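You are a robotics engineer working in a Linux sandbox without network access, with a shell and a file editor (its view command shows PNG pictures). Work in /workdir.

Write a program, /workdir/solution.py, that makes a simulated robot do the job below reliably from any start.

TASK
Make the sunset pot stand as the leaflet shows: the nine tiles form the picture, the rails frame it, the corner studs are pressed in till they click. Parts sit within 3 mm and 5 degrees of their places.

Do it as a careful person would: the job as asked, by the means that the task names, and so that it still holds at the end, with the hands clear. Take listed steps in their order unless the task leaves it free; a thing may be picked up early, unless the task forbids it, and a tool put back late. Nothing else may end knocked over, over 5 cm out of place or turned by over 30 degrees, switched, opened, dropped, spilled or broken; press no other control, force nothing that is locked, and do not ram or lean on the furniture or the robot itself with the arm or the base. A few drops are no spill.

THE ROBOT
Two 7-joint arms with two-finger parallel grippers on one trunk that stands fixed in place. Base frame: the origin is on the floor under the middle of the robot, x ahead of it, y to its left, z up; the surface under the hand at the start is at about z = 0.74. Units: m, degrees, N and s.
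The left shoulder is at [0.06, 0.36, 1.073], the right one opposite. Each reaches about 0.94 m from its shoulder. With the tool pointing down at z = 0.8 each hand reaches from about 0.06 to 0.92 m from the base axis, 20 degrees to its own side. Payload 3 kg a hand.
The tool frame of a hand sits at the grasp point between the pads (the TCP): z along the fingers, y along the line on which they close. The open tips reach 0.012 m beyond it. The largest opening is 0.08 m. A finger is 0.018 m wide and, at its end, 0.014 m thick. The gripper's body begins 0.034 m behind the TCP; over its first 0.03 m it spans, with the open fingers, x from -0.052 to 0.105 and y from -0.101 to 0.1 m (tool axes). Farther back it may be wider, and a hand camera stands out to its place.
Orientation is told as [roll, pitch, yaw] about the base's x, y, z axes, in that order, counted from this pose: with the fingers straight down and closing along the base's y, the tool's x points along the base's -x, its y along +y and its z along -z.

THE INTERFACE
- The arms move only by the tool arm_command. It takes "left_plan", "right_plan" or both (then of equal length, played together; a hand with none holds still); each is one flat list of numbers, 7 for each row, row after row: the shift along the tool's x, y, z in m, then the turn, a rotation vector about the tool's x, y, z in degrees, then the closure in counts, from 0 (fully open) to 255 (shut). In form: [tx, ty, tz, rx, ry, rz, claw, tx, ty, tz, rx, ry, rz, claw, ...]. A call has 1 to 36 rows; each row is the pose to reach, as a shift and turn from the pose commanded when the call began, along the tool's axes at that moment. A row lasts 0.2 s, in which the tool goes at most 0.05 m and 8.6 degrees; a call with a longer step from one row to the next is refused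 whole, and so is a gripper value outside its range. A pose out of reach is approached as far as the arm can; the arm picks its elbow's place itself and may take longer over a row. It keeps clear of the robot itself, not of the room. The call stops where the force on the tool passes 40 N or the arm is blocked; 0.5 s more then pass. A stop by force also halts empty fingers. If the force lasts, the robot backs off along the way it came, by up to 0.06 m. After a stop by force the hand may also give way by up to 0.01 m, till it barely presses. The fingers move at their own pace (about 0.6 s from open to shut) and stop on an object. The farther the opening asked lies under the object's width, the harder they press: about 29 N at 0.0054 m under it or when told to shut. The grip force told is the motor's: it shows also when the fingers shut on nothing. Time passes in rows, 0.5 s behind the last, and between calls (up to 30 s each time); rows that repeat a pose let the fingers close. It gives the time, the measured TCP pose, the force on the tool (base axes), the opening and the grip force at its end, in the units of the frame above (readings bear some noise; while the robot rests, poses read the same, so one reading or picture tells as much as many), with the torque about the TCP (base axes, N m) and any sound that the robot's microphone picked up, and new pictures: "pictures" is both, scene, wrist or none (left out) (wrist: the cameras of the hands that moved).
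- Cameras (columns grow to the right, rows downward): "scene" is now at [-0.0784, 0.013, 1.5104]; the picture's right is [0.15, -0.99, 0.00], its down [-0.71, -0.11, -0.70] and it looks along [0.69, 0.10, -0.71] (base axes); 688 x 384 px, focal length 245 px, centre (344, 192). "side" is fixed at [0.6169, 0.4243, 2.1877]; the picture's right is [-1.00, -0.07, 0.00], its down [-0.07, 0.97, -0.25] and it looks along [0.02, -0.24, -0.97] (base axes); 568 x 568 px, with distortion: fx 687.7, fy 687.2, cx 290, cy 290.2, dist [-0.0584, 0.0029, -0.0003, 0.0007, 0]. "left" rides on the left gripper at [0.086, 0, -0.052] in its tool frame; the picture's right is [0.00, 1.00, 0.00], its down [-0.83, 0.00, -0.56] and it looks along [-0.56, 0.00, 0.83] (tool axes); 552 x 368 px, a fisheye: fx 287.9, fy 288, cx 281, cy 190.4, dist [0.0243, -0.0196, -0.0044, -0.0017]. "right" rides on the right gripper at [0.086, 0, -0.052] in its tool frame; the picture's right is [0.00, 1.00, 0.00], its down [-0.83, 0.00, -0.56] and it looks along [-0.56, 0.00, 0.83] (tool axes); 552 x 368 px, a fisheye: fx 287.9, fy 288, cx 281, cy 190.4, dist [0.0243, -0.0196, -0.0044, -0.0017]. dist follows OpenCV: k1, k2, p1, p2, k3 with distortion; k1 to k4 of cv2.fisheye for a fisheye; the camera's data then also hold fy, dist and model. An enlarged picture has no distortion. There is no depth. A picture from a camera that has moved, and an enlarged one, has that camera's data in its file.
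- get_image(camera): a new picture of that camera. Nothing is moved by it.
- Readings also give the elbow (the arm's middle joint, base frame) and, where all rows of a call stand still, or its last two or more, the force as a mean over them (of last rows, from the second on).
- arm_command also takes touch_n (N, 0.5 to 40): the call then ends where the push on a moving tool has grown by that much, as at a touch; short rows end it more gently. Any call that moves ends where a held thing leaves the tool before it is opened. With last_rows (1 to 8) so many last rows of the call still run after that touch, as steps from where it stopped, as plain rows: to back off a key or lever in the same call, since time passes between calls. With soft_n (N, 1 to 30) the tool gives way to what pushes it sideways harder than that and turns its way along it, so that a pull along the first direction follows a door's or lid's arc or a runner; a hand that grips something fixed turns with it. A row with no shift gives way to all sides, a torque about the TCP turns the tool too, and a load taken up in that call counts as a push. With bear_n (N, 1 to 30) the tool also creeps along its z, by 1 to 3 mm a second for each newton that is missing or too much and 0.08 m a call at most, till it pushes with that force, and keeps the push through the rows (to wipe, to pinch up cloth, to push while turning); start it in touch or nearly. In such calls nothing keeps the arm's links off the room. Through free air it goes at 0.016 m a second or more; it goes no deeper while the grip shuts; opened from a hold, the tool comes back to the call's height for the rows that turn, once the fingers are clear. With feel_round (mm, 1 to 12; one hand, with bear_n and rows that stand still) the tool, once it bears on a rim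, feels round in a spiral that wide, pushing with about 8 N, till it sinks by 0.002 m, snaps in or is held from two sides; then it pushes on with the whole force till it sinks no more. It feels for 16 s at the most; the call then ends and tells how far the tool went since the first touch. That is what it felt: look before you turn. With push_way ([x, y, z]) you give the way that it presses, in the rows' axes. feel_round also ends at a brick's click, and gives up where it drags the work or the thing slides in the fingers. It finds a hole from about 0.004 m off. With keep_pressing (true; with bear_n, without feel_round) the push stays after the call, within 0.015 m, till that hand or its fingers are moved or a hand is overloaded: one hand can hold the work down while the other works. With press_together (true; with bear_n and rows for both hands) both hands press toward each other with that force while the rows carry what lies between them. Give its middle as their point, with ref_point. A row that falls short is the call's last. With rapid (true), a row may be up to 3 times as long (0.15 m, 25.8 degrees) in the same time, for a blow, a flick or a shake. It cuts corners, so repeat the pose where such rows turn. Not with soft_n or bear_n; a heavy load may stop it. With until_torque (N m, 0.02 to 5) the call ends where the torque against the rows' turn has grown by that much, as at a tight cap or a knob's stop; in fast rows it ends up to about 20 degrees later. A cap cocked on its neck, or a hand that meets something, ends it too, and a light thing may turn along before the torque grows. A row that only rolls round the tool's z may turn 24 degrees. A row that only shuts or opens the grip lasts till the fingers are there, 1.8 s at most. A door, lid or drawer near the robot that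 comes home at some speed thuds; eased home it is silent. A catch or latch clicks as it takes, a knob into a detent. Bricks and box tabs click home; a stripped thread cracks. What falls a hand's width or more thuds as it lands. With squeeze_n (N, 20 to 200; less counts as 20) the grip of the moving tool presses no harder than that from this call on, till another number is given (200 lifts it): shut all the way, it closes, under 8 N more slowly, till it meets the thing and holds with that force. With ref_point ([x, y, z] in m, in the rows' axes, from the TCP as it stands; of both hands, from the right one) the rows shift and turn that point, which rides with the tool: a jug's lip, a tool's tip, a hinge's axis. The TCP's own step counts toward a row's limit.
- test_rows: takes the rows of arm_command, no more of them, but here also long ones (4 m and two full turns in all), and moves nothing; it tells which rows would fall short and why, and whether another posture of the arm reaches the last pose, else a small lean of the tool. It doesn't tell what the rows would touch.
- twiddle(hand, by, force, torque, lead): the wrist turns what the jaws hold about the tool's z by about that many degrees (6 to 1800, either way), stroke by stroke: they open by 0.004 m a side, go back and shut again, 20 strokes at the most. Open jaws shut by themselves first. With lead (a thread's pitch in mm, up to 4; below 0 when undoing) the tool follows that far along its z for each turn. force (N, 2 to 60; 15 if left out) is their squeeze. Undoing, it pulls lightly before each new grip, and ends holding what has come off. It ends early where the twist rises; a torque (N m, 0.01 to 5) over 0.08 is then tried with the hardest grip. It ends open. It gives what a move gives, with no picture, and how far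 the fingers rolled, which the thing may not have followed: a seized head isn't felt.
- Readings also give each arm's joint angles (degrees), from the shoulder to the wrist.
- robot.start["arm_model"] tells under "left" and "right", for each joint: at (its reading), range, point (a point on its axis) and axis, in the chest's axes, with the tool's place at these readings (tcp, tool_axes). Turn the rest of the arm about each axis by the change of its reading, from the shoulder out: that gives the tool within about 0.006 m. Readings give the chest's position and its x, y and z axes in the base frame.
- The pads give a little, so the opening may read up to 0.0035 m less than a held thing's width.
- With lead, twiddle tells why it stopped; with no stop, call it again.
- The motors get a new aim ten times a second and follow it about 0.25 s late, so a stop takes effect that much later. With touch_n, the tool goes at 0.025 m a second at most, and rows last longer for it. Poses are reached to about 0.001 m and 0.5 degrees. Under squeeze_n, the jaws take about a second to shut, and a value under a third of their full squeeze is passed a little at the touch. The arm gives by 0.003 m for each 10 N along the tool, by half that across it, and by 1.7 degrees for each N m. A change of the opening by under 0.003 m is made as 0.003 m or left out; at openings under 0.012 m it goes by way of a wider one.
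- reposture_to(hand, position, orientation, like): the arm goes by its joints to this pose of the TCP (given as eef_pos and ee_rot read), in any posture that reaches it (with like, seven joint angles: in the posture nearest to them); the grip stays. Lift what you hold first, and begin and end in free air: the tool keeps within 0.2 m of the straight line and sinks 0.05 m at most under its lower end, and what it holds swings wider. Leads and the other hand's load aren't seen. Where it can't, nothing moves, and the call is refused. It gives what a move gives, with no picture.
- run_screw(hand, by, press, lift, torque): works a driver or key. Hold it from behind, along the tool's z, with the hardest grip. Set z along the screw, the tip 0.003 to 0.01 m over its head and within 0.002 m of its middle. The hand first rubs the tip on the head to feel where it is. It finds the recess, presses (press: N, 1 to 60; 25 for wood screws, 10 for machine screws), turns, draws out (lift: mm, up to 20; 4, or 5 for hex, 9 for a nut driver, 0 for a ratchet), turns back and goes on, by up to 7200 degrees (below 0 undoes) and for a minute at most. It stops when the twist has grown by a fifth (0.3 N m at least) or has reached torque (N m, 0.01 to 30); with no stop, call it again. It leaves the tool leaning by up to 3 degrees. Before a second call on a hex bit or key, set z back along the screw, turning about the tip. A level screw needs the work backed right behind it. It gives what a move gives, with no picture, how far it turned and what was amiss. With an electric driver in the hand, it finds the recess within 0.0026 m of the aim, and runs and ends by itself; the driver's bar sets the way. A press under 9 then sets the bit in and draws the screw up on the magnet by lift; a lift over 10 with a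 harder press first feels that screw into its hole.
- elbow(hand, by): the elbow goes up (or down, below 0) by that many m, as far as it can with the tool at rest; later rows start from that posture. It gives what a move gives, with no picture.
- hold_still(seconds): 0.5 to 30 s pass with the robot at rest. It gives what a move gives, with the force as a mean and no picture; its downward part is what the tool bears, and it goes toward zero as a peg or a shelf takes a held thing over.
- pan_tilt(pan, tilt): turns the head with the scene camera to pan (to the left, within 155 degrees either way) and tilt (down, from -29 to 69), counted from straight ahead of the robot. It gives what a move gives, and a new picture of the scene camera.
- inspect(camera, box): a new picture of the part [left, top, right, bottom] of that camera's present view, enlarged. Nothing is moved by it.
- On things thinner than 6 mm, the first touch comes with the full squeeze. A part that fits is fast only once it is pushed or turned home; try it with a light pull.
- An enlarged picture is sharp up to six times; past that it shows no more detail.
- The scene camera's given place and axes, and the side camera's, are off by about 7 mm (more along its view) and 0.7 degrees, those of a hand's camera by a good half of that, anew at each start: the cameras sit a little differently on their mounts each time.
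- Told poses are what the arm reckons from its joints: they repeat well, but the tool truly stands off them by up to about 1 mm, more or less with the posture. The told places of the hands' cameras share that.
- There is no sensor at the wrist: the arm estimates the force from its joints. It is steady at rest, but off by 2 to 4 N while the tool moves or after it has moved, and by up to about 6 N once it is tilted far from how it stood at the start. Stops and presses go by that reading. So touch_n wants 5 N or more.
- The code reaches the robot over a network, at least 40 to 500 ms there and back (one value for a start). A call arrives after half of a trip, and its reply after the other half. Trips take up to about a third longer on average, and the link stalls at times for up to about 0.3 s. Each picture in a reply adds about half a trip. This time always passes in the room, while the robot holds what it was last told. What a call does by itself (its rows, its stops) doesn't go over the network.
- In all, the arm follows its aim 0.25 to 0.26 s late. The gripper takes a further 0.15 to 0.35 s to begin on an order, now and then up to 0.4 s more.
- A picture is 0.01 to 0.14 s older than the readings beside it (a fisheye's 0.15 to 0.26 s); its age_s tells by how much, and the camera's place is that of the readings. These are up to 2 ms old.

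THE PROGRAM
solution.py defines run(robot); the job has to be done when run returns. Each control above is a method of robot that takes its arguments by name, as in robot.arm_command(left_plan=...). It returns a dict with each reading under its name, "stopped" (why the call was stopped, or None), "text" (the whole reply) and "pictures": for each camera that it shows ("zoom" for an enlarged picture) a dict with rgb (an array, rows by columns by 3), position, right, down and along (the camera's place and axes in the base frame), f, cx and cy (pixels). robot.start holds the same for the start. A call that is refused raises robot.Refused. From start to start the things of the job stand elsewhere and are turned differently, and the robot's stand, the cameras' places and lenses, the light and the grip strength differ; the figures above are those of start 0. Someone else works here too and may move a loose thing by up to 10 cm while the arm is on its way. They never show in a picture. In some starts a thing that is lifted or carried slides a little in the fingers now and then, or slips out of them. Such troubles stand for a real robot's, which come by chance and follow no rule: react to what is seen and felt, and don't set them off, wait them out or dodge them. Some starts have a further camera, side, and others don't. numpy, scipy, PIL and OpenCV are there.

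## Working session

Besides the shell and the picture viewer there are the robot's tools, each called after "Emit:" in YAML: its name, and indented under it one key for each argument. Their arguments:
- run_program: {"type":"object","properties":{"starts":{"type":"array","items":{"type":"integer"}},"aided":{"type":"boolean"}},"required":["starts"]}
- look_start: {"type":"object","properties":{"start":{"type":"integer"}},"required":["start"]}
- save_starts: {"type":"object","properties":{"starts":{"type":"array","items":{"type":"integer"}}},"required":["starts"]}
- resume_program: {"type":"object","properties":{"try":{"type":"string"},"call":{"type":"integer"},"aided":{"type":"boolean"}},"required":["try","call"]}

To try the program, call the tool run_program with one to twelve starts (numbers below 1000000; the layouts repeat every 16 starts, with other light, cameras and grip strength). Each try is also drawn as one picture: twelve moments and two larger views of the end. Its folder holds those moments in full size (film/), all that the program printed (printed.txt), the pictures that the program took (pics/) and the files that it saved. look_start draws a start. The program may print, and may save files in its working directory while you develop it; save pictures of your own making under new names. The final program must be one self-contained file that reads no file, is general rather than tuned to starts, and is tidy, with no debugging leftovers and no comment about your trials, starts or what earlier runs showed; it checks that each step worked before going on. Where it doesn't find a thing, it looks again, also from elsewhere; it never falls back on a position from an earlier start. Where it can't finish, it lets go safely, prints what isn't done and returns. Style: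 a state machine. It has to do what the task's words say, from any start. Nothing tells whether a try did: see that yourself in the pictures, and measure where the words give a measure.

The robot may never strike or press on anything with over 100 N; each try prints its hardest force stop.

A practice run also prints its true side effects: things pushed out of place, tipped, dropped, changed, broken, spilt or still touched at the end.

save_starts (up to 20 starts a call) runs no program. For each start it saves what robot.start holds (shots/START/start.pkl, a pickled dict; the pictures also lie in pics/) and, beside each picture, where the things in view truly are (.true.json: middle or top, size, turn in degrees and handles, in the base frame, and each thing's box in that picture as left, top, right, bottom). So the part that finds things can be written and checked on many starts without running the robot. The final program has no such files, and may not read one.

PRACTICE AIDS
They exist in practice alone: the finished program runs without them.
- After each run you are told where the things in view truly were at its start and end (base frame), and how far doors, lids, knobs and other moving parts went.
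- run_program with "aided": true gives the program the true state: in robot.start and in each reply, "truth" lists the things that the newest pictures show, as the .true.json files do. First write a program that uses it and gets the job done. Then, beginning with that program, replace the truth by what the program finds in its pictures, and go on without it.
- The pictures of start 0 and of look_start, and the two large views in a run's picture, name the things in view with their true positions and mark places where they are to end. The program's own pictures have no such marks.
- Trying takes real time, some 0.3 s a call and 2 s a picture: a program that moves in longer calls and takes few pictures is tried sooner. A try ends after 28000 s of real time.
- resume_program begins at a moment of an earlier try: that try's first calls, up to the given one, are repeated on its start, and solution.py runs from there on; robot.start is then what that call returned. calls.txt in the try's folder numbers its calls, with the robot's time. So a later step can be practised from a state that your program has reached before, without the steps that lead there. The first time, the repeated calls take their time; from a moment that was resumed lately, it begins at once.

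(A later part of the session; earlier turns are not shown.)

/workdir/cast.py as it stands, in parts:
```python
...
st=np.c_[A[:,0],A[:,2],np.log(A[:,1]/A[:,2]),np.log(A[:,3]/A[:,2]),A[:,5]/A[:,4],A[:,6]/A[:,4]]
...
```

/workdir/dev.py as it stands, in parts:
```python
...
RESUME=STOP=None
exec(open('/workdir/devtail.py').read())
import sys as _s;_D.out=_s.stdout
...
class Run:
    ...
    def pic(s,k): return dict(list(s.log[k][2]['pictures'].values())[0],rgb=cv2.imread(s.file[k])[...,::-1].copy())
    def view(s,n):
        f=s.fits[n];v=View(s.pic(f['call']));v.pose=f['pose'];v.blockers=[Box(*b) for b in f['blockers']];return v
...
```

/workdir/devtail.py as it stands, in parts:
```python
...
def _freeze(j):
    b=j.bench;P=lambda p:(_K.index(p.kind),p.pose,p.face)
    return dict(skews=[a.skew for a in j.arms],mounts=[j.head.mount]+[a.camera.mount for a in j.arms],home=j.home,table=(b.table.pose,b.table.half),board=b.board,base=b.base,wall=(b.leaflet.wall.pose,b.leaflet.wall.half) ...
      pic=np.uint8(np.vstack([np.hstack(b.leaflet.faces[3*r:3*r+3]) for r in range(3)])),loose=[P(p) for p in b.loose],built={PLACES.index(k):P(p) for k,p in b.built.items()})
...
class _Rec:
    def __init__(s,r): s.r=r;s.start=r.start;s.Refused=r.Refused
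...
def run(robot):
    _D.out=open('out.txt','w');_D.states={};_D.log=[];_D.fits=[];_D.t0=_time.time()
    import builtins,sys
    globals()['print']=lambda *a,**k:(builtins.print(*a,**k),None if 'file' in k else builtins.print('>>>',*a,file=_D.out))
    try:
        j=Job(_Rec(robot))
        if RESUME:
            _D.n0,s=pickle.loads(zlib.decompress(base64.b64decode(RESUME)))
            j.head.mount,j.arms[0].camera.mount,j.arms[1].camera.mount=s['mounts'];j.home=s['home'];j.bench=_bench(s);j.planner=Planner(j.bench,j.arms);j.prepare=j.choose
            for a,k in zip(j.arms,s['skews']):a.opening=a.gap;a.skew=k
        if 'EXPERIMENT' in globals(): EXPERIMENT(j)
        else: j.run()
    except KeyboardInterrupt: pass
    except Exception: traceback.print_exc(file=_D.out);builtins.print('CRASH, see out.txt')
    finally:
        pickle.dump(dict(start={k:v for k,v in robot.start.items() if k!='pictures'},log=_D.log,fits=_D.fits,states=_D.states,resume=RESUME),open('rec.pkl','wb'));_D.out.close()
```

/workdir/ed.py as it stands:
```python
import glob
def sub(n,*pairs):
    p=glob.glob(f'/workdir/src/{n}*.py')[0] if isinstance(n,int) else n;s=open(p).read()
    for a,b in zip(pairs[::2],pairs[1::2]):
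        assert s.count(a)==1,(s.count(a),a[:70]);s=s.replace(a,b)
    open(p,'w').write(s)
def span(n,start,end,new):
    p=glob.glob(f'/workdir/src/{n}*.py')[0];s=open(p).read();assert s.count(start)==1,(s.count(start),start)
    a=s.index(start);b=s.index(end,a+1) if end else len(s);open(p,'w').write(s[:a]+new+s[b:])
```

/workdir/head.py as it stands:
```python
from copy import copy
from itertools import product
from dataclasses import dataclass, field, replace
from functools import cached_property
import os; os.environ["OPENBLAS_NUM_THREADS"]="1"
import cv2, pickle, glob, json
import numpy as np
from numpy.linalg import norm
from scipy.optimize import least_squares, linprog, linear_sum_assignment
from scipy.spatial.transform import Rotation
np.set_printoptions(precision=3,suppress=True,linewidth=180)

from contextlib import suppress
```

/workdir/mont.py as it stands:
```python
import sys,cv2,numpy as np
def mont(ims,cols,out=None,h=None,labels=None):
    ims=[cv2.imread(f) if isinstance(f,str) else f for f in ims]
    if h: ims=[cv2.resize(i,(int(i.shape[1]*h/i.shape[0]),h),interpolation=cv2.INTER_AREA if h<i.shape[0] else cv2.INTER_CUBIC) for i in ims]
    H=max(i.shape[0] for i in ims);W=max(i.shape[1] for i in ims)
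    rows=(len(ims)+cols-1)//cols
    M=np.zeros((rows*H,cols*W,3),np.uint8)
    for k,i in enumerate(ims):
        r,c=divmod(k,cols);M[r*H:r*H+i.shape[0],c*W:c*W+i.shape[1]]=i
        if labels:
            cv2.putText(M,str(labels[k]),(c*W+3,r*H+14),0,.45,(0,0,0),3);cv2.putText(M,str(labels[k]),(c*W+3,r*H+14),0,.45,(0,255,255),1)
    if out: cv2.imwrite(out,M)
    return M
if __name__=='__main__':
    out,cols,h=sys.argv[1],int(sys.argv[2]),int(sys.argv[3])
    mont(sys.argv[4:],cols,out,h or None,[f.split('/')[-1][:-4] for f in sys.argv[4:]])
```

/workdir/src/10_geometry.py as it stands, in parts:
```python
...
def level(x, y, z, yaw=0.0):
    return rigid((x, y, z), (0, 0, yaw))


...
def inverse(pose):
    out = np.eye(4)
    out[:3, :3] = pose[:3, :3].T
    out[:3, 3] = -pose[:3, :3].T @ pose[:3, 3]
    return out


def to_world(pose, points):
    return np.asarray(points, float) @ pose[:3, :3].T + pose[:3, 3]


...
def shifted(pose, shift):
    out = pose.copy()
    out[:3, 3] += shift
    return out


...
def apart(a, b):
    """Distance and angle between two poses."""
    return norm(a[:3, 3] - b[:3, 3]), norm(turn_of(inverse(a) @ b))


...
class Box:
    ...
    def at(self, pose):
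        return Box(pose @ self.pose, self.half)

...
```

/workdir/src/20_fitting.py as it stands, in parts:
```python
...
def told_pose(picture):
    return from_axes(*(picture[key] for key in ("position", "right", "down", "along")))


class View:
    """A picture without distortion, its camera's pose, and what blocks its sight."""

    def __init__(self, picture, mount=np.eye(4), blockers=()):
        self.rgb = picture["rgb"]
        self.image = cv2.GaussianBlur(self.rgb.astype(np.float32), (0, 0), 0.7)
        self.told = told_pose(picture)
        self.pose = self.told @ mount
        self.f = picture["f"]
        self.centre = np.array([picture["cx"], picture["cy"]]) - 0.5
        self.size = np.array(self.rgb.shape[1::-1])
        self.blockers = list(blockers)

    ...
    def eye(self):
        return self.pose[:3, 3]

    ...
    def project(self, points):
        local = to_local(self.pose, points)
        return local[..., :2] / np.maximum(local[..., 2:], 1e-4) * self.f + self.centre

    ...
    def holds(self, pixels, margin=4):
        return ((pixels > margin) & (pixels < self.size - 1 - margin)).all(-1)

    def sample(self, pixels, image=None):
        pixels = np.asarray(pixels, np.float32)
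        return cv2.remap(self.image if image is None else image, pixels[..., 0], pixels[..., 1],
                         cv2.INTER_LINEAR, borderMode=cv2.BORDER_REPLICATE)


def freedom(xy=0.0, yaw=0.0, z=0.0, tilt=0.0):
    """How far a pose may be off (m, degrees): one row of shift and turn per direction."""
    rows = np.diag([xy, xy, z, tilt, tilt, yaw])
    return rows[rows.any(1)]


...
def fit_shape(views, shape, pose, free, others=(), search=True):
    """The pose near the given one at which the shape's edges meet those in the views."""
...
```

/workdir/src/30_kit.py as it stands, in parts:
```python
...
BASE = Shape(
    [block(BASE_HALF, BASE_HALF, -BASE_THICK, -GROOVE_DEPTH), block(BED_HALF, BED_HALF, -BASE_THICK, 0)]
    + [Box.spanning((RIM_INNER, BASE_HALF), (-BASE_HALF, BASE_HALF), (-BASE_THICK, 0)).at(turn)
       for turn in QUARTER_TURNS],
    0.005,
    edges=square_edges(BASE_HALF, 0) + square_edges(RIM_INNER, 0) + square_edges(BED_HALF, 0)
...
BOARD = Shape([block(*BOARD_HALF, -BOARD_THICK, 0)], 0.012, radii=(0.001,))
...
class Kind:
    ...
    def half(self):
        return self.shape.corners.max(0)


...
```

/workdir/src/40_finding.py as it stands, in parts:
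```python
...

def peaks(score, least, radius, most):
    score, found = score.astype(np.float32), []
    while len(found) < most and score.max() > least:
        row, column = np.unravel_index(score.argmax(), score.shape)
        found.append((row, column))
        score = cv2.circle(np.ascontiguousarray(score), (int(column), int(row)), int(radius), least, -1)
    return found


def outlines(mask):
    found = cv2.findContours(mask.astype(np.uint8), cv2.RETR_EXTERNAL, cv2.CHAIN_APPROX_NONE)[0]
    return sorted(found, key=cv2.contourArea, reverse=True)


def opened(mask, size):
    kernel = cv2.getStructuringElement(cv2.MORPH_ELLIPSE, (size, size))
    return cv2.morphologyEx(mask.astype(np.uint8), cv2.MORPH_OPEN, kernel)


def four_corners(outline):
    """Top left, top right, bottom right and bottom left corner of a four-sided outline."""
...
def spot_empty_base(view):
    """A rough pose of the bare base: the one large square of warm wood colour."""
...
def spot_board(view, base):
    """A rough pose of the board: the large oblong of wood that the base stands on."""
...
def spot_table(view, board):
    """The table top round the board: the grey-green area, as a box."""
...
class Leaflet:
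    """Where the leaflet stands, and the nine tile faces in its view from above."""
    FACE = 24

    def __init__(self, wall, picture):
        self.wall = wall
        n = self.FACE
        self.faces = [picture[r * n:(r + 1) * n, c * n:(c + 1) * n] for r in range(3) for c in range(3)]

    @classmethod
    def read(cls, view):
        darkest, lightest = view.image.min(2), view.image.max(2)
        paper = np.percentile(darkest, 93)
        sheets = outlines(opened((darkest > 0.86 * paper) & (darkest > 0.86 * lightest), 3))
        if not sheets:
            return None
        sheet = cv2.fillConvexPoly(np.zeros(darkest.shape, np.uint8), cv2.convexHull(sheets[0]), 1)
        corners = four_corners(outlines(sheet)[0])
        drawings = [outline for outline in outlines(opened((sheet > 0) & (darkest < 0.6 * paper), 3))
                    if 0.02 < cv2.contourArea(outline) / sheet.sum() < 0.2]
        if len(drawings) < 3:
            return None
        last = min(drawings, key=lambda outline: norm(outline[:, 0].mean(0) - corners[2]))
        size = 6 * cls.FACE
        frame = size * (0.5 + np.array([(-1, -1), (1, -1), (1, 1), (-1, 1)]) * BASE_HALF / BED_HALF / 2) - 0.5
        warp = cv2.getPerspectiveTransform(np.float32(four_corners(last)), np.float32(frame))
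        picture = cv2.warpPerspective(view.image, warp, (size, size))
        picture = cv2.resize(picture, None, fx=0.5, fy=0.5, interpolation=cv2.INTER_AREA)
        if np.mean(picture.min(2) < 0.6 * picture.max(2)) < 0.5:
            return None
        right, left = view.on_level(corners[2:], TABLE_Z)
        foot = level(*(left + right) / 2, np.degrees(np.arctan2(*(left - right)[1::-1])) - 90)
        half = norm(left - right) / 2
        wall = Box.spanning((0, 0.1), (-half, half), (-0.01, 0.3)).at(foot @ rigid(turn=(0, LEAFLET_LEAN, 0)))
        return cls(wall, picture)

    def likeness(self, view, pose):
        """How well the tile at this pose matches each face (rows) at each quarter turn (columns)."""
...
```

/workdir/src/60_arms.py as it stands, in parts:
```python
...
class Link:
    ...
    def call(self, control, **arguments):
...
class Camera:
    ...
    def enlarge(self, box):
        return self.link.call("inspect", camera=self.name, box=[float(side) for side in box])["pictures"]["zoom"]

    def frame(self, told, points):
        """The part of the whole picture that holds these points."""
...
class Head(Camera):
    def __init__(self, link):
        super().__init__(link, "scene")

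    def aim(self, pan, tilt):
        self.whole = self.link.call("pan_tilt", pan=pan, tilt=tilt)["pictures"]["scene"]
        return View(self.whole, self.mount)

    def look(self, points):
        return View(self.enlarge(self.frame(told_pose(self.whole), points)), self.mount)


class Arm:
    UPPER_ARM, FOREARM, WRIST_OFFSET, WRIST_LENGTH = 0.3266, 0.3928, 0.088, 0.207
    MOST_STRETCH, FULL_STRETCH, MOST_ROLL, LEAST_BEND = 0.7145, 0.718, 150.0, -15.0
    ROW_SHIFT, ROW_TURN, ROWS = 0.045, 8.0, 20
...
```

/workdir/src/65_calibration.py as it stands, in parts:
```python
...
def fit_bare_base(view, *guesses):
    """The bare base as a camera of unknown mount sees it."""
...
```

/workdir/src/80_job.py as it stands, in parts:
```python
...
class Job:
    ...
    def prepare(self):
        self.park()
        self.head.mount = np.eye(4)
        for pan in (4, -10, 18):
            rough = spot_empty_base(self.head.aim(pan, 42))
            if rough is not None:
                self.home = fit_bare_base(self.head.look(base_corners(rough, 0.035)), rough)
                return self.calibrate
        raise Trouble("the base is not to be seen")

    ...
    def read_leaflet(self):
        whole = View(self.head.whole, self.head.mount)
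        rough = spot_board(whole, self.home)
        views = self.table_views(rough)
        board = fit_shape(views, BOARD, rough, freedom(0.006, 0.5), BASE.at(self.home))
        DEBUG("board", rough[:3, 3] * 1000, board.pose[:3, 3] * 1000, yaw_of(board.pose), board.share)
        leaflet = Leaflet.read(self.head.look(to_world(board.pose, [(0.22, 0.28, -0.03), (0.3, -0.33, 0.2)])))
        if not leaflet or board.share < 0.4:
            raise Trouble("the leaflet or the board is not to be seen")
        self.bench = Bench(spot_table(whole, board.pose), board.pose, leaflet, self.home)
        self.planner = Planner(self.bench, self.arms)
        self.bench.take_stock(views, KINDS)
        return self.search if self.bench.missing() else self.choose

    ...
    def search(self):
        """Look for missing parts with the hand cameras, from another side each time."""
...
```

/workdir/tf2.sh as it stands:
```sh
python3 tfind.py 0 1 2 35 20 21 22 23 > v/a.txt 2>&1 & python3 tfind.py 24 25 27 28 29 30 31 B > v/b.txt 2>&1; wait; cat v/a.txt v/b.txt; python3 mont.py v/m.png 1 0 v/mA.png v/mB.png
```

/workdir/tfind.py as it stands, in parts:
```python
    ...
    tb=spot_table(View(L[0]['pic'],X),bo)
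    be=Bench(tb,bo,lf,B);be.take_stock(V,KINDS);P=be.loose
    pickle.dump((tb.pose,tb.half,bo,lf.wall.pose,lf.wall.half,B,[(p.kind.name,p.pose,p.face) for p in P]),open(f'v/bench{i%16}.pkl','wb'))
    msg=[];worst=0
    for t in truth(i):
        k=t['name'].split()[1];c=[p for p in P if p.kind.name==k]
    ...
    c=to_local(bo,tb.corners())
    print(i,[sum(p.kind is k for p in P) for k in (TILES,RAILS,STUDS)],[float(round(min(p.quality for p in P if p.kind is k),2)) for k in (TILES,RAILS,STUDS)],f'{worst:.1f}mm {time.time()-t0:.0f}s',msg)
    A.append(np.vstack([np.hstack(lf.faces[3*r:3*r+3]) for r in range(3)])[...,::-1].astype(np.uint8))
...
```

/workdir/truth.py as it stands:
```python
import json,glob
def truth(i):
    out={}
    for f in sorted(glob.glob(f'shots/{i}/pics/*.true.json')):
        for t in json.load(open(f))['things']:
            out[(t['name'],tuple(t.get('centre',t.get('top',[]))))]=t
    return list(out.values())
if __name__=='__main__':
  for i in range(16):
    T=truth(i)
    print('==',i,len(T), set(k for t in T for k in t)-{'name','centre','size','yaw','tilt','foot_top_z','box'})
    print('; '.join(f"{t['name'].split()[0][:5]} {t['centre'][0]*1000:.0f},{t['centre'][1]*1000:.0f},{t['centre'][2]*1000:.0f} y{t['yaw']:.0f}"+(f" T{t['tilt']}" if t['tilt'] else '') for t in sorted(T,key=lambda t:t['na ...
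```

View /workdir/v/m.png

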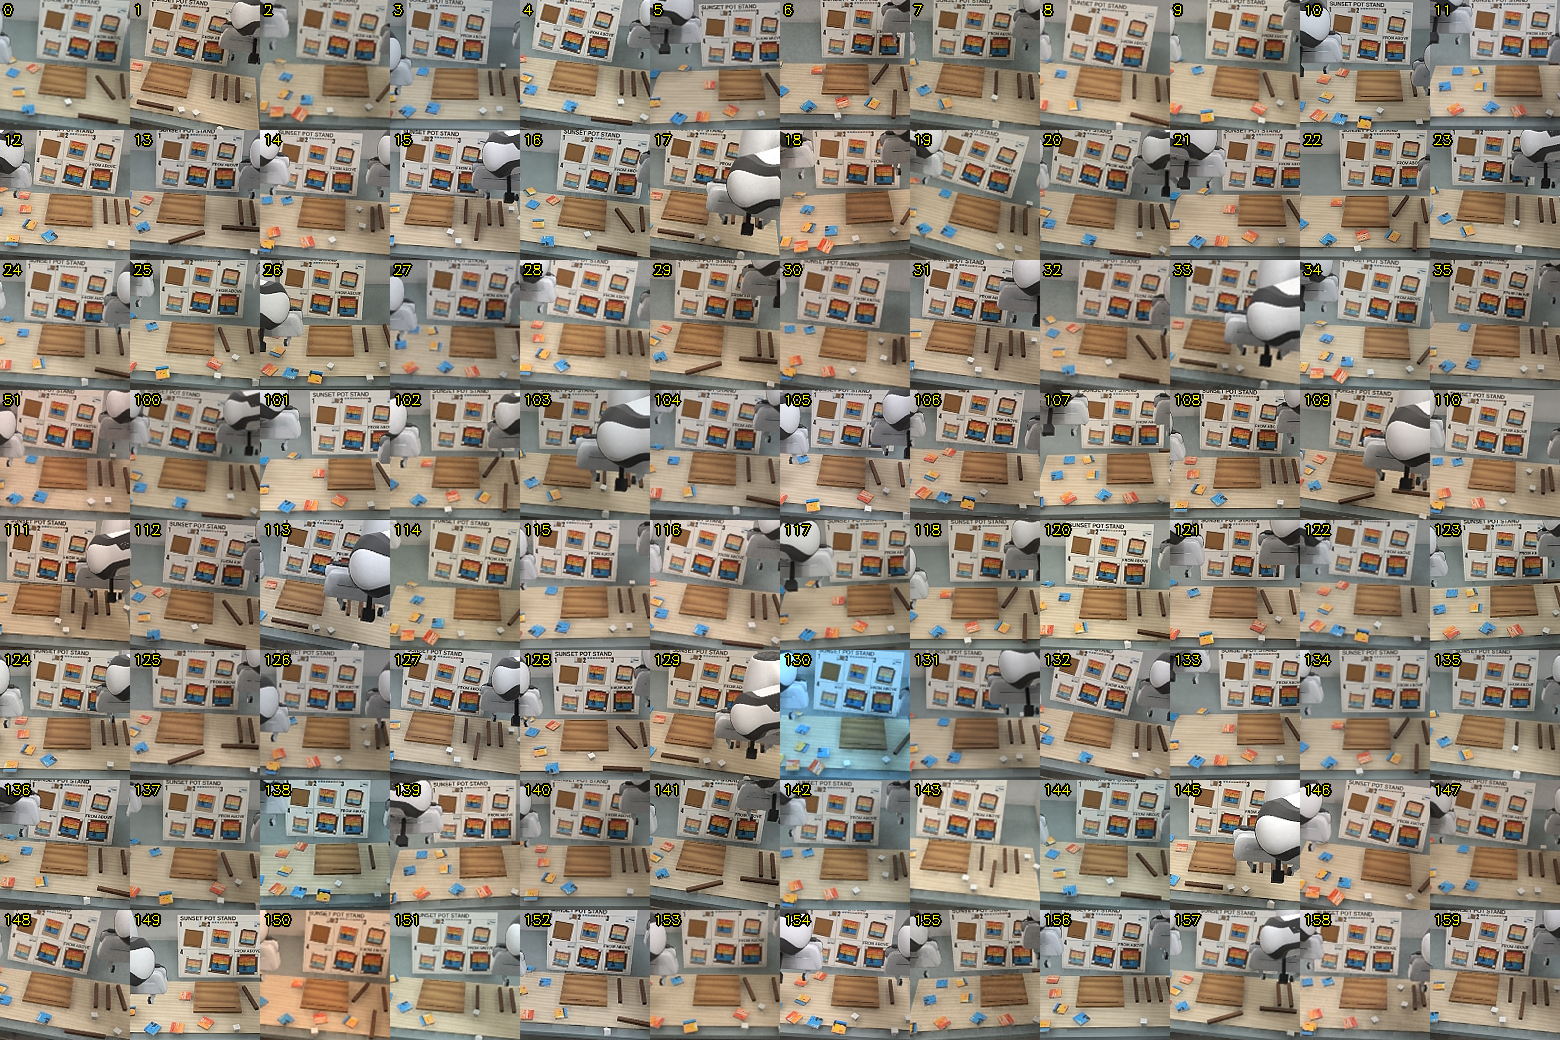

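```bash
cd /workdir; cat >> cast.py <<'E'
def chroma(c): return np.log(c[...,[0,2]]/c[...,[1]])
def grey(rgb):
    c=cv2.blur(np.float32(rgb),(5,5))[::3,::3].reshape(-1,3);c=c[(c.min(1)>40)&(c.max(1)<245)]
    return np.median(chroma(c),0)
G=np.array([grey(r[7].rgb) for r in rows]);d=st[:,2:4]-G
print('board-grey',d.mean(0),d.std(0),d.min(0),d.max(0),'raw std',st[:,2:4].std(0))
H=[];ims=[]
for r in rows:
    s=pickle.load(open(f'shots/{r[0]}/start.pkl','rb'))
    for h in('left','right'):
        p=s['pictures'][h]['rgb'];H.append((*grey(p),np.median(p),f'{r[0]}{h[0]}',p))
A=np.array([h[:3] for h in H]);m=np.median(A,0);print(m,A.std(0))
o=list(np.argsort(-norm(A[:,:2]-m[:2],axis=1))[:12])+list(np.argsort(A[:,2])[[0,1,2,-3,-2,-1]])
print([(H[k][3],A[k]) for k in o])
mont([H[k][4][...,::-1] for k in o],6,'v/m.png',h=170,labels=[H[k][3] for k in o])
E
python3 cast.py | tail -3
cat > /tmp/t.py <<'E'
import sys;sys.path.insert(0,'/workdir')
from dev import *
for run in ('016_start51','014_start0'):
  R=Run(run)
  for i in range(30):
    if R.log[i][0] in('inspect','pan_tilt'):
        v=View(R.pic(i));b=spot_empty_base(v)
        if b is not None:
            c=np.median(v.sample(v.project(to_world(b,[(x,y,0) for x in np.linspace(-.07,.07,20) for y in np.linspace(-.07,.07,20)]))[None])[0],0)
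            print(run,i,R.log[i][1].get('camera'),c.round(),np.log(c[[0,2]]/c[1]))
E
python3 /tmp/t.py
```

```text
board-grey [ 0.092 -0.147] [0.011 0.014] [ 0.074 -0.184] [ 0.137 -0.112] raw std [0.05  0.036]
[  0.039  -0.063 174.   ] [ 0.03   0.026 16.59 ]
[('120l', array([ -0.042,  -0.017, 184.   ])), ('22r', array([  0.111,  -0.116, 180.   ])), ('136l', array([  0.107,  -0.118, 166.   ])), ('8l', array([ -0.032,  -0.023, 177.   ])), ('145r', array([  0.081,  -0.131, 160.   ])), ('110r', array([  0.078,  -0.131, 161.   ])), ('142l', array([ -0.018,  -0.009, 190.   ])), ('122l', array([ -0.004,  -0.002, 188.   ])), ('152r', array([ -0.02 ,  -0.017, 175.   ])), ('28l', array([ -0.025,  -0.028, 164.   ])), ('154r', array([  0.102,  -0.095, 180.   ])), ('139r', array([  0.103,  -0.093, 140.   ])), ('113l', array([  0.054,  -0.084, 115.   ])), ('139r', array([  0.103,  -0.093, 140.   ])), ('126r', array([  0.033,  -0.066, 141.   ])), ('110l', array([  0.063,  -0.08 , 223.   ])), ('6l', array([  0.021,  -0.025, 224.   ])), ('20r', array([ -0.011,  -0.039, 234.   ]))]
016_start51 5 None [216. 150. 100.] [ 0.366 -0.407]
016_start51 6 scene [222. 155. 103.] [ 0.361 -0.411]
016_start51 8 left [203. 145.  93.] [ 0.333 -0.441]
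016_start51 9 left [190. 136.  88.] [ 0.333 -0.436]
016_start51 11 left [209. 150.  93.] [ 0.332 -0.473]
016_start51 12 left [184. 131.  81.] [ 0.34  -0.472]
016_start51 14 left [228. 165. 106.] [ 0.326 -0.438]
016_start51 18 right [189. 137.  93.] [ 0.327 -0.385]
016_start51 19 right [180. 130.  89.] [ 0.325 -0.382]
016_start51 21 right [189. 138.  97.] [ 0.318 -0.355]
016_start51 22 right [186. 136.  95.] [ 0.317 -0.358]
016_start51 24 right [208. 152. 109.] [ 0.313 -0.333]
016_start51 27 scene [222. 155. 103.] [ 0.359 -0.411]
016_start51 29 scene [222. 154. 103.] [ 0.363 -0.406]
014_start0 5 None [190. 151. 102.] [ 0.23  -0.389]
014_start0 6 scene [206. 164. 112.] [ 0.226 -0.384]
014_start0 8 left [187. 143.  96.] [ 0.269 -0.395]
014_start0 9 left [196. 150. 101.] [ 0.27  -0.396]
014_start0 11 left [195. 149. 100.] [ 0.27  -0.401]
014_start0 12 left [175. 134.  89.] [ 0.269 -0.411]
014_start0 14 left [191. 147. 100.] [ 0.263 -0.385]
014_start0 18 right [164. 122.  82.] [ 0.294 -0.405]
014_start0 19 right [195. 146.  98.] [ 0.292 -0.397]
014_start0 21 right [203. 156. 114.] [ 0.268 -0.315]
014_start0 22 right [205. 156. 114.] [ 0.27  -0.314]
014_start0 24 right [197. 152. 112.] [ 0.262 -0.301]
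014_start0 27 scene [206. 163. 111.] [ 0.231 -0.386]
014_start0 29 scene [206. 164. 111.] [ 0.228 -0.385]
```

View /workdir/v/m.png

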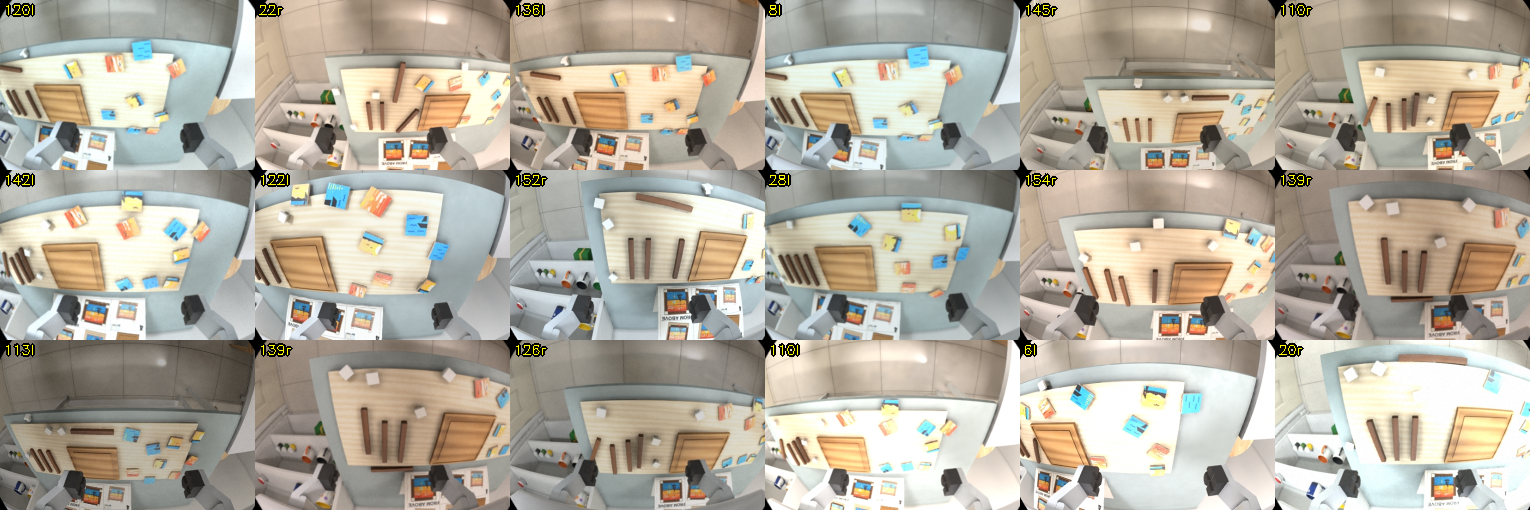

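```bash
cd /workdir && cat > /tmp/e.py <<'E'
import sys;sys.path.insert(0,'/workdir')
from ed import *
sub(20,'''    def __init__(self, picture, mount=np.eye(4), blockers=()):
        self.rgb = picture["rgb"]
        self.image = cv2.GaussianBlur(self.rgb.astype(np.float32), (0, 0), 0.7)
''','''    def __init__(self, picture, mount=np.eye(4), cast=1.0):
        self.rgb = picture["rgb"]
        self.image = cv2.GaussianBlur(np.float32(self.rgb / cast), (0, 0), 0.7)
''','self.blockers = list(blockers)','self.blockers = []')
sub(40,'''def peaks(score,''','''def colour_cast(rgb):
    """The tint of a camera's picture of a room, in which most things are grey."""
    colours = cv2.blur(np.float32(rgb), (5, 5)).reshape(-1, 3) + 1
    colours = colours[np.argsort(colours.max(1))][len(colours) // 10:-len(colours) // 10]
    return np.median(colours / colours.mean(1, keepdims=True), 0)


def peaks(score,''')
sub(60,'''        super().__init__(link, "scene")

    def aim(self, pan, tilt):
        self.whole = self.link.call("pan_tilt", pan=pan, tilt=tilt)["pictures"]["scene"]
        return View(self.whole, self.mount)

    def look(self, points):
        return View(self.enlarge(self.frame(told_pose(self.whole), points)), self.mount)
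''','''        super().__init__(link, "scene")
        self.cast = 1.0

    def aim(self, pan, tilt):
        self.whole = self.link.call("pan_tilt", pan=pan, tilt=tilt)["pictures"]["scene"]
        self.cast = colour_cast(self.whole["rgb"])

    def overview(self):
        return View(self.whole, self.mount, self.cast)

    def look(self, points):
        return View(self.enlarge(self.frame(told_pose(self.whole), points)), self.mount, self.cast)
''')
sub(80,'''            rough = spot_empty_base(self.head.aim(pan, 42))
''','''            self.head.aim(pan, 42)
            rough = spot_empty_base(self.head.overview())
''','''        whole = View(self.head.whole, self.head.mount)
''','''        whole = self.head.overview()
''')
sub('devtail.py',"return dict(skews=","return dict(cast=j.head.cast,skews=","j.home=s['home'];","j.home=s['home'];j.head.cast=s.get('cast',1.0);")
E
python3 /tmp/e.py; cat > surveys.py <<'E'
"""first head surveys of all runs: name -> (whole, table views, leaflet view, base view, home)"""
from dev import *
def surveys(only=None):
    out={}
    for D in sorted(glob.glob('runs/0*_start*')):
        i=int(D.split('start')[1]);n=D.split('/')[1]
        if only and i not in only: continue
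        try:
            if n[:3] in('006','007'):
                L=[l['pic'] for l in pickle.load(open(D+'/log.pkl','rb'))[:6]];P=(L[0],L[1:4],L[4],L[5])
            else:
                R=Run(n)
                if R.resume: continue
                idx=[k for k in range(min(45,len(R.log))) if R.log[k][0]=='inspect' and R.log[k][1]['camera']=='scene'];w=[k for k in range(12) if R.log[k][0]=='pan_tilt'][0]
                P=(R.pic(w),[R.pic(k) for k in idx[2:5]],R.pic(idx[5]),R.pic(idx[1]))
            out[i]=P
        except Exception as e: pass
    return out
if __name__=='__main__':
    S=surveys();pickle.dump(S,open('v/surveys.pkl','wb'));print(sorted(S))
E
python3 surveys.py; cat > /tmp/t.py <<'E'
import sys;sys.path.insert(0,'/workdir')
from dev import *
S=pickle.load(open('v/surveys.pkl','rb'));ims=[]
for i,P in sorted(S.items()):
    v=View(P[2],cast=colour_cast(P[0]['rgb']));ims.append(np.uint8(np.clip(v.image,0,255))[...,::-1])
mont(ims,6,'v/m.png',h=140,labels=[str(i) for i in sorted(S)])
E
python3 /tmp/t.py
```

```text
[0, 1, 2, 20, 21, 22, 23, 24, 25, 27, 28, 29, 30, 31, 33, 34, 35, 36, 38, 40, 42, 44, 45, 46, 47, 51]
```

View /workdir/v/m.png

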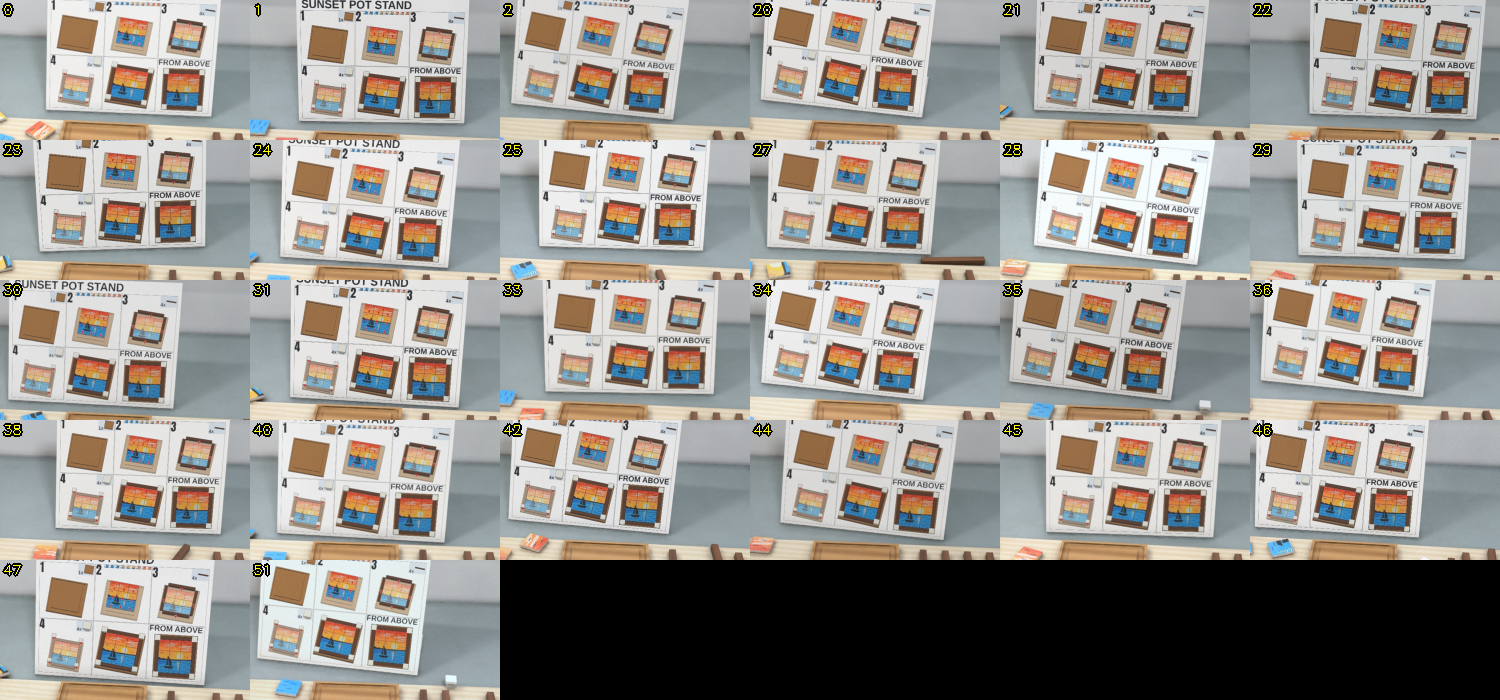

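```bash
cd /workdir && cat > /tmp/e.py <<'E'
import sys;sys.path.insert(0,'/workdir')
from ed import *
span(40,'''    @classmethod
    def read(cls, view):''','''        last = min(drawings''','''    @classmethod
    def read(cls, view):
        darkest = view.image.min(2)
        shade = view.image / np.median(view.image[darkest >= np.percentile(darkest, 88)], 0)
        return next(filter(None, (cls.on_paper(view, shade, white) for white in (0.86, 0.91, 0.8, 0.95, 0.72))), None)

    @classmethod
    def on_paper(cls, view, shade, white):
        """The leaflet, if all that is lighter than this shade holds a four-sided sheet with drawings."""
        darkest, lightest = shade.min(2), shade.max(2)
        sheets = outlines(opened((darkest > white) & (darkest > 0.87 * lightest), 3))
        if not sheets or cv2.contourArea(cv2.convexHull(sheets[0])) < 0.2 * darkest.size:
            return None
        sheet = cv2.fillConvexPoly(np.zeros(darkest.shape, np.uint8), cv2.convexHull(sheets[0]), 1)
        corners = four_corners(outlines(sheet)[0])
        drawings = [outline for outline in outlines(opened((sheet > 0) & (darkest < 0.6), 3))
                    if 0.02 < cv2.contourArea(outline) / sheet.sum() < 0.2]
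        four_sided = abs(cv2.contourArea(np.float32(corners)) / sheet.sum() - 1) < 0.05
        if len(drawings) < 5 or not four_sided or not view.holds(corners[2:], -20).all():
            return None
''')
E
python3 /tmp/e.py; cat > /tmp/t.py <<'E'
import sys;sys.path.insert(0,'/workdir')
from dev import *
S=pickle.load(open('v/surveys.pkl','rb'));ims=[]
pic=lambda lf:np.vstack([np.hstack(lf.faces[3*r:3*r+3]) for r in range(3)])
ref=None
for i,P in sorted(S.items()):
    v=View(P[2],cast=colour_cast(P[0]['rgb']));lf=Leaflet.read(v)
    d=v.image.min(2);sh=v.image/np.median(v.image[d>=np.percentile(d,88)],0)
    if ref is None: ref=pic(lf)
    s=''
    for w in np.arange(.66,.98,.02):
        try: l=Leaflet.on_paper(v,sh,w)
        except Exception as e: s+='E';continue
        s+='-' if l is None else 'X' if np.corrcoef(pic(l).ravel(),ref.ravel())[0,1]<.9 else 'w' if apart(l.wall.pose,lf.wall.pose)[0]>.005 else '#'
    print(i,s,round(np.corrcoef(pic(lf).ravel(),ref.ravel())[0,1],3),lf.wall.half[1].round(3))
E
python3 /tmp/t.py
```

```text
0 ##############-- 1.0 0.212
1 ##############wX 0.987 0.21
2 #############--- 0.997 0.212
20 ---###########-- 0.995 0.212
21 ##############wX 0.994 0.214
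22 ##############wX 0.988 0.213
23 ############---- 0.982 0.216
24 #############wwX 0.997 0.213
25 #############--- 0.992 0.216
27 #############--- 0.997 0.211
28 EEEEEE#######--- 0.997 0.213
29 #############wwX 0.996 0.214
30 --###########wwX 0.997 0.208
31 w###########wwwX 0.993 0.215
33 #############--- 0.992 0.216
34 ############---- 0.997 0.211
35 ---##########--- 0.993 0.215
36 ---###########-- 0.997 0.208
38 #############--- 0.995 0.209
40 ############wwXX 0.997 0.211
42 ----##########-- 0.99 0.214
44 #############--- 0.997 0.211
45 #############X-- 0.995 0.214
46 ----w#######---- 0.99 0.211
47 ############wwXX 0.995 0.21
51 -----E########-- 0.997 0.212
```

```bash
cd /workdir && cat > /tmp/e.py <<'E'
import sys;sys.path.insert(0,'/workdir')
from ed import *
sub(40,'(0.86, 0.91, 0.8, 0.95, 0.72)','(0.83, 0.88, 0.77, 0.91, 0.7)',
'''if not sheets or cv2.contourArea(cv2.convexHull(sheets[0])) < 0.2 * darkest.size:''','''if not sheets or not 0.2 < cv2.contourArea(cv2.convexHull(sheets[0])) / darkest.size < 0.75:''')
s=open('tfind.py').read()
a=s.index("for D in sorted");b=s.index("    be=Bench")
s=s[:a]+'''S=pickle.load(open('v/surveys.pkl','rb'))
for n,i in enumerate(sorted(S)):
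    t0=time.time()
    if not (str(i) in sys.argv or 'AB'[n%2] in sys.argv): continue
    L=S[i];cast=colour_cast(L[0]['rgb'])
    v=View(L[3],cast=cast);b=fit_bare_base(v,spot_empty_base(View(L[0],cast=cast)))
    B=level(.79,round(b[1,3]/.05)*.05,.764)
    X=inverse(v.told)@B@inverse(b)@v.told
    V=[View(l,X,cast) for l in L[1]];w=View(L[0],X,cast)
    bo=shifted(B,(-.045,0,-.014));e=apart(fit_shape(V,BOARD,spot_board(w,B),freedom(.006,.5),BASE.at(B)).pose,bo)[0]
    if e>.003: print('BOARD',e)
    lf=Leaflet.read(View(L[2],X,cast))
    tb=spot_table(w,bo)
'''+s[b:]
s=s.replace('truth(i)','truth(i%16)').replace("f'{worst:.1f}mm","c.min(0)[:2].round(2),c.max(0)[1].round(2),f'{worst:.1f}mm")
open('tfind.py','w').write(s)
open('tf2.sh','w').write("python3 tfind.py A > v/a.txt 2>&1 & python3 tfind.py B > v/b.txt 2>&1; wait; cat v/a.txt v/b.txt | sort -n; python3 mont.py v/m.png 1 0 v/mA.png v/mB.png\n")
E
python3 /tmp/e.py; bash tf2.sh
```

```text
0 [9, 4, 4] [1.53, 0.71, 0.97] [-0.22 -0.46] 0.63 2.1mm 16s []
1 [9, 4, 3] [1.57, 0.72, 1.05] [-0.22 -0.46] 0.62 1.3mm 15s ['corner stud[0.552, -0.1] e110 y-39 t-72']
2 [9, 4, 4] [1.55, 0.72, 0.86] [-0.22 -0.46] 0.63 1.1mm 17s []
20 [9, 4, 4] [1.64, 0.68, 0.94] [-0.22 -0.46] 0.62 0.7mm 14s []
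21 [9, 4, 4] [1.61, 0.77, 0.97] [-0.22 -0.45] 0.63 0.5mm 14s []
22 [9, 4, 4] [1.6, 0.7, 0.99] [-0.22 -0.45] 0.62 0.4mm 15s []
23 [9, 4, 4] [1.6, 0.61, 1.01] [-0.22 -0.46] 0.62 0.8mm 14s ['shore tile[0.814, 0.518] e2 y4 t-2']
24 [9, 4, 4] [1.48, 0.66, 0.95] [-0.22 -0.46] 0.63 1.3mm 16s []
25 [9, 4, 4] [1.6, 0.65, 0.96] [-0.22 -0.45] 0.62 1.1mm 16s []
27 [9, 4, 4] [1.55, 0.59, 0.91] [-0.22 -0.46] 0.63 0.6mm 17s []
28 [9, 4, 4] [1.58, 0.61, 0.82] [-0.22 -0.46] 0.63 0.7mm 16s []
29 [9, 4, 4] [1.62, 0.71, 1.0] [-0.22 -0.46] 0.62 0.5mm 17s []
30 [9, 4, 4] [1.53, 0.6, 0.94] [-0.22 -0.46] 0.62 1.9mm 18s []
31 [9, 4, 4] [1.61, 0.73, 0.98] [-0.22 -0.46] 0.62 1.1mm 16s []
33 [9, 4, 4] [1.45, 0.66, 1.03] [-0.22 -0.46] 0.63 1.1mm 16s []
34 [9, 4, 4] [1.57, 0.73, 0.89] [-0.22 -0.45] 0.63 1.1mm 17s []
35 [9, 4, 4] [1.54, 0.71, 0.92] [-0.22 -0.46] 0.63 0.7mm 19s []
36 [9, 4, 4] [1.58, 0.66, 0.88] [-0.22 -0.46] 0.62 2.3mm 17s ['sail tile[0.655, 0.528] e3 y0 t0']
38 [9, 4, 4] [1.57, 0.68, 0.97] [-0.22 -0.46] 0.63 1.1mm 16s []
40 [9, 4, 4] [1.38, 0.63, 0.97] [-0.22 -0.45] 0.62 0.7mm 19s []
42 [9, 4, 4] [1.64, 0.73, 0.97] [-0.22 -0.46] 0.62 0.9mm 17s []
44 [9, 4, 4] [1.57, 0.61, 0.9] [-0.22 -0.46] 0.62 0.7mm 18s []
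45 [9, 4, 4] [1.54, 0.68, 0.92] [-0.22 -0.48] 0.63 1.0mm 18s []
46 [9, 4, 4] [1.62, 0.68, 1.0] [-0.22 -0.46] 0.62 0.7mm 16s []
47 [9, 4, 4] [1.45, 0.69, 0.95] [-0.22 -0.46] 0.62 1.1mm 20s []
51 [9, 4, 4] [1.54, 0.64, 0.89] [-0.22 -0.45] 0.61 0.7mm 19s []
```

```bash
cd /workdir && cat > odd.py <<'E'
"""non-routine events and thin margins in runs"""
import sys,glob,re,numpy as np
for D in sorted(sum((glob.glob('runs/'+p) for p in sys.argv[1:]),[])):
    L=open(D+'/out.txt').read().splitlines();ev=[];kind='';pr={'rail':[],'stud':[]};call=0;snaps=0;low={}
    for k,l in enumerate(L):
        m=re.match(r'\[(\d+)\] t=\d+ real=\d+ (\w+) ?(.*)',l)
        if m:
            call=int(m[1])
            if m[2]=='sight':
                w=m[3].split();kind=w[2]
                if w[0]!='carry' or '-> the' not in l: ev.append(f"{call}:{w[0] if w[0]!='carry' else 'relay'}-{kind}"+('*' if '-> the' in l else ''))
            if m[2] in('search','find_again','give_up'): ev.append(f'{call}:{m[2].upper()}')
        elif l.startswith('>>>') and 'is built' not in l: ev.append(f'{call}:"'+l[4:].replace('In the step ','')[:60]+'"')
        elif 'Traceback' in l: ev.append('CRASH')
        elif l.split()[0]=='proud' and len(l.split())==3: pr[kind].append(round(float(l.split()[1]),1))
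        elif l.split()[0]=='!' and not l.endswith('None'):
            if 'snap' in l[-12:]: snaps+=1
            else: ev.append(f'{call}:HEARD {l[-20:]}')
        elif l.split()[0]=='FINAL': ev.append(l.strip())
        m=re.search(r'^\s+(\w+).* #(\d+) .* s (\S+) w (\S+)',l)
        if m and float(m[3])<low.get(m[1],(9,))[0]: low[m[1]]=(float(m[3]),int(m[2]))
    print(D[5:],'snaps',snaps,'proud',max(pr['rail'],default=0),pr['stud'],' '.join(f'{a[-4:]}{b[0]}#{b[1]}' for a,b in low.items()),'\n    ',' '.join(ev))
E
python3 odd.py '016*' | cut -c1-420
```

```text
016_start34 snaps 4 proud 0.1 [1.2, 1.6, 1.0, 1.1] part0.86#11 load0.87#93 base0.73#136 heck0.55#89 
     32:relay-stud 47:relay-stud 75:drag-tile FINAL [ 0.43 -1.08  0.  ] -0.242
016_start36 snaps 4 proud 0.4 [1.5, 1.6, 1.3, 0.8] part0.92#78 load0.88#81 base0.74#104 heck0.59#77 
     32:relay-tile 48:relay-rail 229:drag-tile 334:relay-rail FINAL [-0.07 -0.42  0.  ] -0.2211
016_start38 snaps 4 proud 0.5 [1.5, 1.4, 1.3, 1.5] part0.84#23 load0.85#1 base0.71#149 heck0.6#166 
     32:relay-rail 48:relay-tile 66:relay-tile 83:relay-tile 100:relay-tile 115:relay-stud FINAL [0.7  0.89 0.  ] -0.0204
016_start40 snaps 4 proud 0.4 [1.5, 1.4, 1.7, 1.4] part0.82#4 load0.87#6 base0.72#150 heck0.56#145 
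     32:relay-tile 48:relay-stud 125:drag-tile 151:drag-tile 224:"fit_in: the tile left the fingers." 343:relay-rail FINAL [0.18 0.04 0.  ] -0.3793
016_start42 snaps 4 proud -0.0 [1.0, 1.4, 0.8, 0.9] part0.8#3 load0.79#99 base0.77#102 
     32:relay-stud 47:relay-tile 223:relay-tile FINAL [-0.94 -0.55  0.  ] -0.1887
016_start44 snaps 4 proud 0.2 [2.0, 1.4, 1.2, 1.6] part0.85#106 load0.89#97 base0.66#104 heck0.57#146 
     32:relay-tile 180:relay-tile 214:drag-tile 308:relay-rail FINAL [-0.09 -1.07  0.  ] -0.3115
016_start45 snaps 4 proud 0.3 [0.8, 0.7, 1.3, 1.2] part0.87#107 load0.85#1 base0.66#123 heck0.55#76 
     32:relay-rail 47:relay-tile 93:"pick: the tile left the fingers." 127:"pick: the tile left the fingers." 348:relay-rail FINAL [-0.3   0.32  0.  ] -0.0827
016_start46 snaps 4 proud 0.5 [1.4, 1.4, 1.4, 1.3] part0.11#44 load0.85#127 base0.67#122 heck0.58#159 
     32:relay-stud 47:relay-tile 76:"The tile has slid toward the fingertips, and is put back." 187:FIND_AGAIN 263:"fit_in: the rail left the fingers." 271:SEARCH 278:press-rail* 286:FIND_AGAIN 287:press-rail* 290:FIND_AGAIN 337:relay-rail 343:relay-rail 380:relay-rail FINAL [ 0.8  -1.49  0.  ] -0.1411
016_start47 snaps 4 proud 0.1 [1.1, 1.2, 1.5, 0.9] part0.79#7 load0.8#130 base0.67#117 heck0.82#118 
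     32:relay-stud 47:relay-stud 62:relay-tile 89:drag-tile 98:relay-tile 184:relay-tile 333:"pick: the rail left the fingers." 372:relay-rail FINAL [-0.06 -0.18  0.  ] -0.1673
016_start51 snaps 0 proud 0 []  
     28:"read_leaflet: the leaflet or the board is not to be seen." 57:"read_leaflet: the leaflet or the board is not to be seen." 86:"read_leaflet: the leaflet or the board is not to be seen." 115:"read_leaflet: the leaflet or the board is not to be seen." 144:"read_leaflet: the leaflet or the board is not to be seen." 173:"read_leaflet: the leaflet or the board is not to be seen." 202:"read_leaflet: the leaflet or 
```

```bash
cd /workdir && awk '/^\[255\]|^\[256\]/{p=1} /^\[30[0-9]\]/{p=0} p' runs/016_start46/out.txt | cut -c1-150; awk '/^\[337\]/{p=1} /^\[34[5-9]\]/{p=0} p' runs/016_start46/out.txt | cut -c1-170
```

```text
[255] t=402 real=484 choose 
[255] t=402 real=484 sight carry right rail None at [ 782.21 -343.89  758.07] tilt 0 lean 0 depth 0.004 open 0.030 cost 1.8 -> the left rail
    part #69 d [-0.11 -1.13 -0.42] r [-0.13 -0.14 -0.23] s 0.99 w 0.98 m 0.70 n 103
[258] t=410 real=489 pick 
    look_at_load #70 d [-0.42 -0.13 -0.11] r [0.   0.4  0.38] s 0.92 w 0.89 m 0.77 n 73
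[263] t=416 real=495 fit_in 
    ! 264 stopped in row 6 (right hand): the held thing left the tool; the commanded pose is now the None
>>> In the step fit_in: the rail left the fingers.
[264] t=419 real=497 recover 
[266] t=421 real=499 survey 
    base #71 d [ 0.33 -1.25  0.  ] r [ 0.   0.  -0.2] s 0.90 w 0.88 m 0.73 n 993
[271] t=425 real=518 search 
[278] t=452 real=536 choose 
[278] t=452 real=537 sight press right rail None at [685.34 -40.84 768.07] tilt 0 lean 0 depth 0 open 0.039 cost -1.3 -> the right rail
    base #81 d [ 0.35 -0.79 -0.1 ] r [ 0.    0.   -0.22] s 0.89 w 0.86 m 0.71 n 578
    part #82 d [ 8.18 -3.47  1.48] r [17.48 -0.11  0.4 ] s 0.65 w 0.44 m 0.46 n 94
[281] t=458 real=541 choose 
[281] t=458 real=541 sight carry left rail None at [693.53 -45.09 769.44] tilt 17 lean 17 depth 0.004 open 0.030 cost 1.8 -> the left rail
    base #83 d [-0.65  1.62  0.11] r [0.   0.   0.38] s 0.87 w 0.81 m 0.67 n 640
    part #84 d [-0.33  4.3   0.  ] r [ 0.   -0.    0.08] s 0.52 w 0.12 m 0.39 n 115
[286] t=469 real=549 find_again 
[287] t=469 real=551 choose 
[287] t=469 real=551 sight press left rail None at [688.15 -41.27 767.1 ] tilt 2 lean 0 depth 0 open 0.039 cost -1.1 -> the right rail
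    base #85 d [-0.34 -0.04 -0.31] r [0.   0.   0.04] s 0.83 w 0.81 m 0.67 n 353
    part #86 d [2.22 2.49 0.62] r [-11.5   -0.53   0.7 ] s 0.64 w 0.00 m 0.51 n 87
[290] t=475 real=555 find_again 
[291] t=475 real=557 choose 
[291] t=475 real=558 sight carry right rail None at [ 771.97 -176.51  758.07] tilt 0 lean 0 depth 0.004 open 0.024 cost 2.4 -> the left rail
    part #87 d [ 0.44  0.31 -0.35] r [-0.03 -0.16  0.01] s 1.00 w 1.00 m 0.78 n 103
[294] t=485 real=564 pick 
    look_at_load #88 d [-0.43 -0.03 -0.7 ] r [-0.01 -0.01  0.02] s 1.00 w 1.00 m 0.88 n 70
[337] t=551 real=623 choose 
[337] t=551 real=630 sight carry right rail None at [ 753.86 -246.89  759.75] tilt 2 lean 2 depth 0.013 open 0.030 cost 2.4 -> [ 723.53 -189.77  758.07]
    part #99 d [ 2.11 -5.55 -1.29] r [ 0.49 -1.57  2.21] s 1.00 w 1.00 m 0.80 n 69
[343] t=574 real=642 choose 
[343] t=574 real=648 sight carry right rail None at [ 755.97 -252.44  758.47] tilt 1 lean 1 depth 0.013 open 0.030 cost 2.4 -> [ 723.53 -189.77  758.07]
    part #100 d [-0.41  0.2   0.06] r [-0.11 -0.12  0.02] s 0.99 w 0.98 m 0.80 n 70
```

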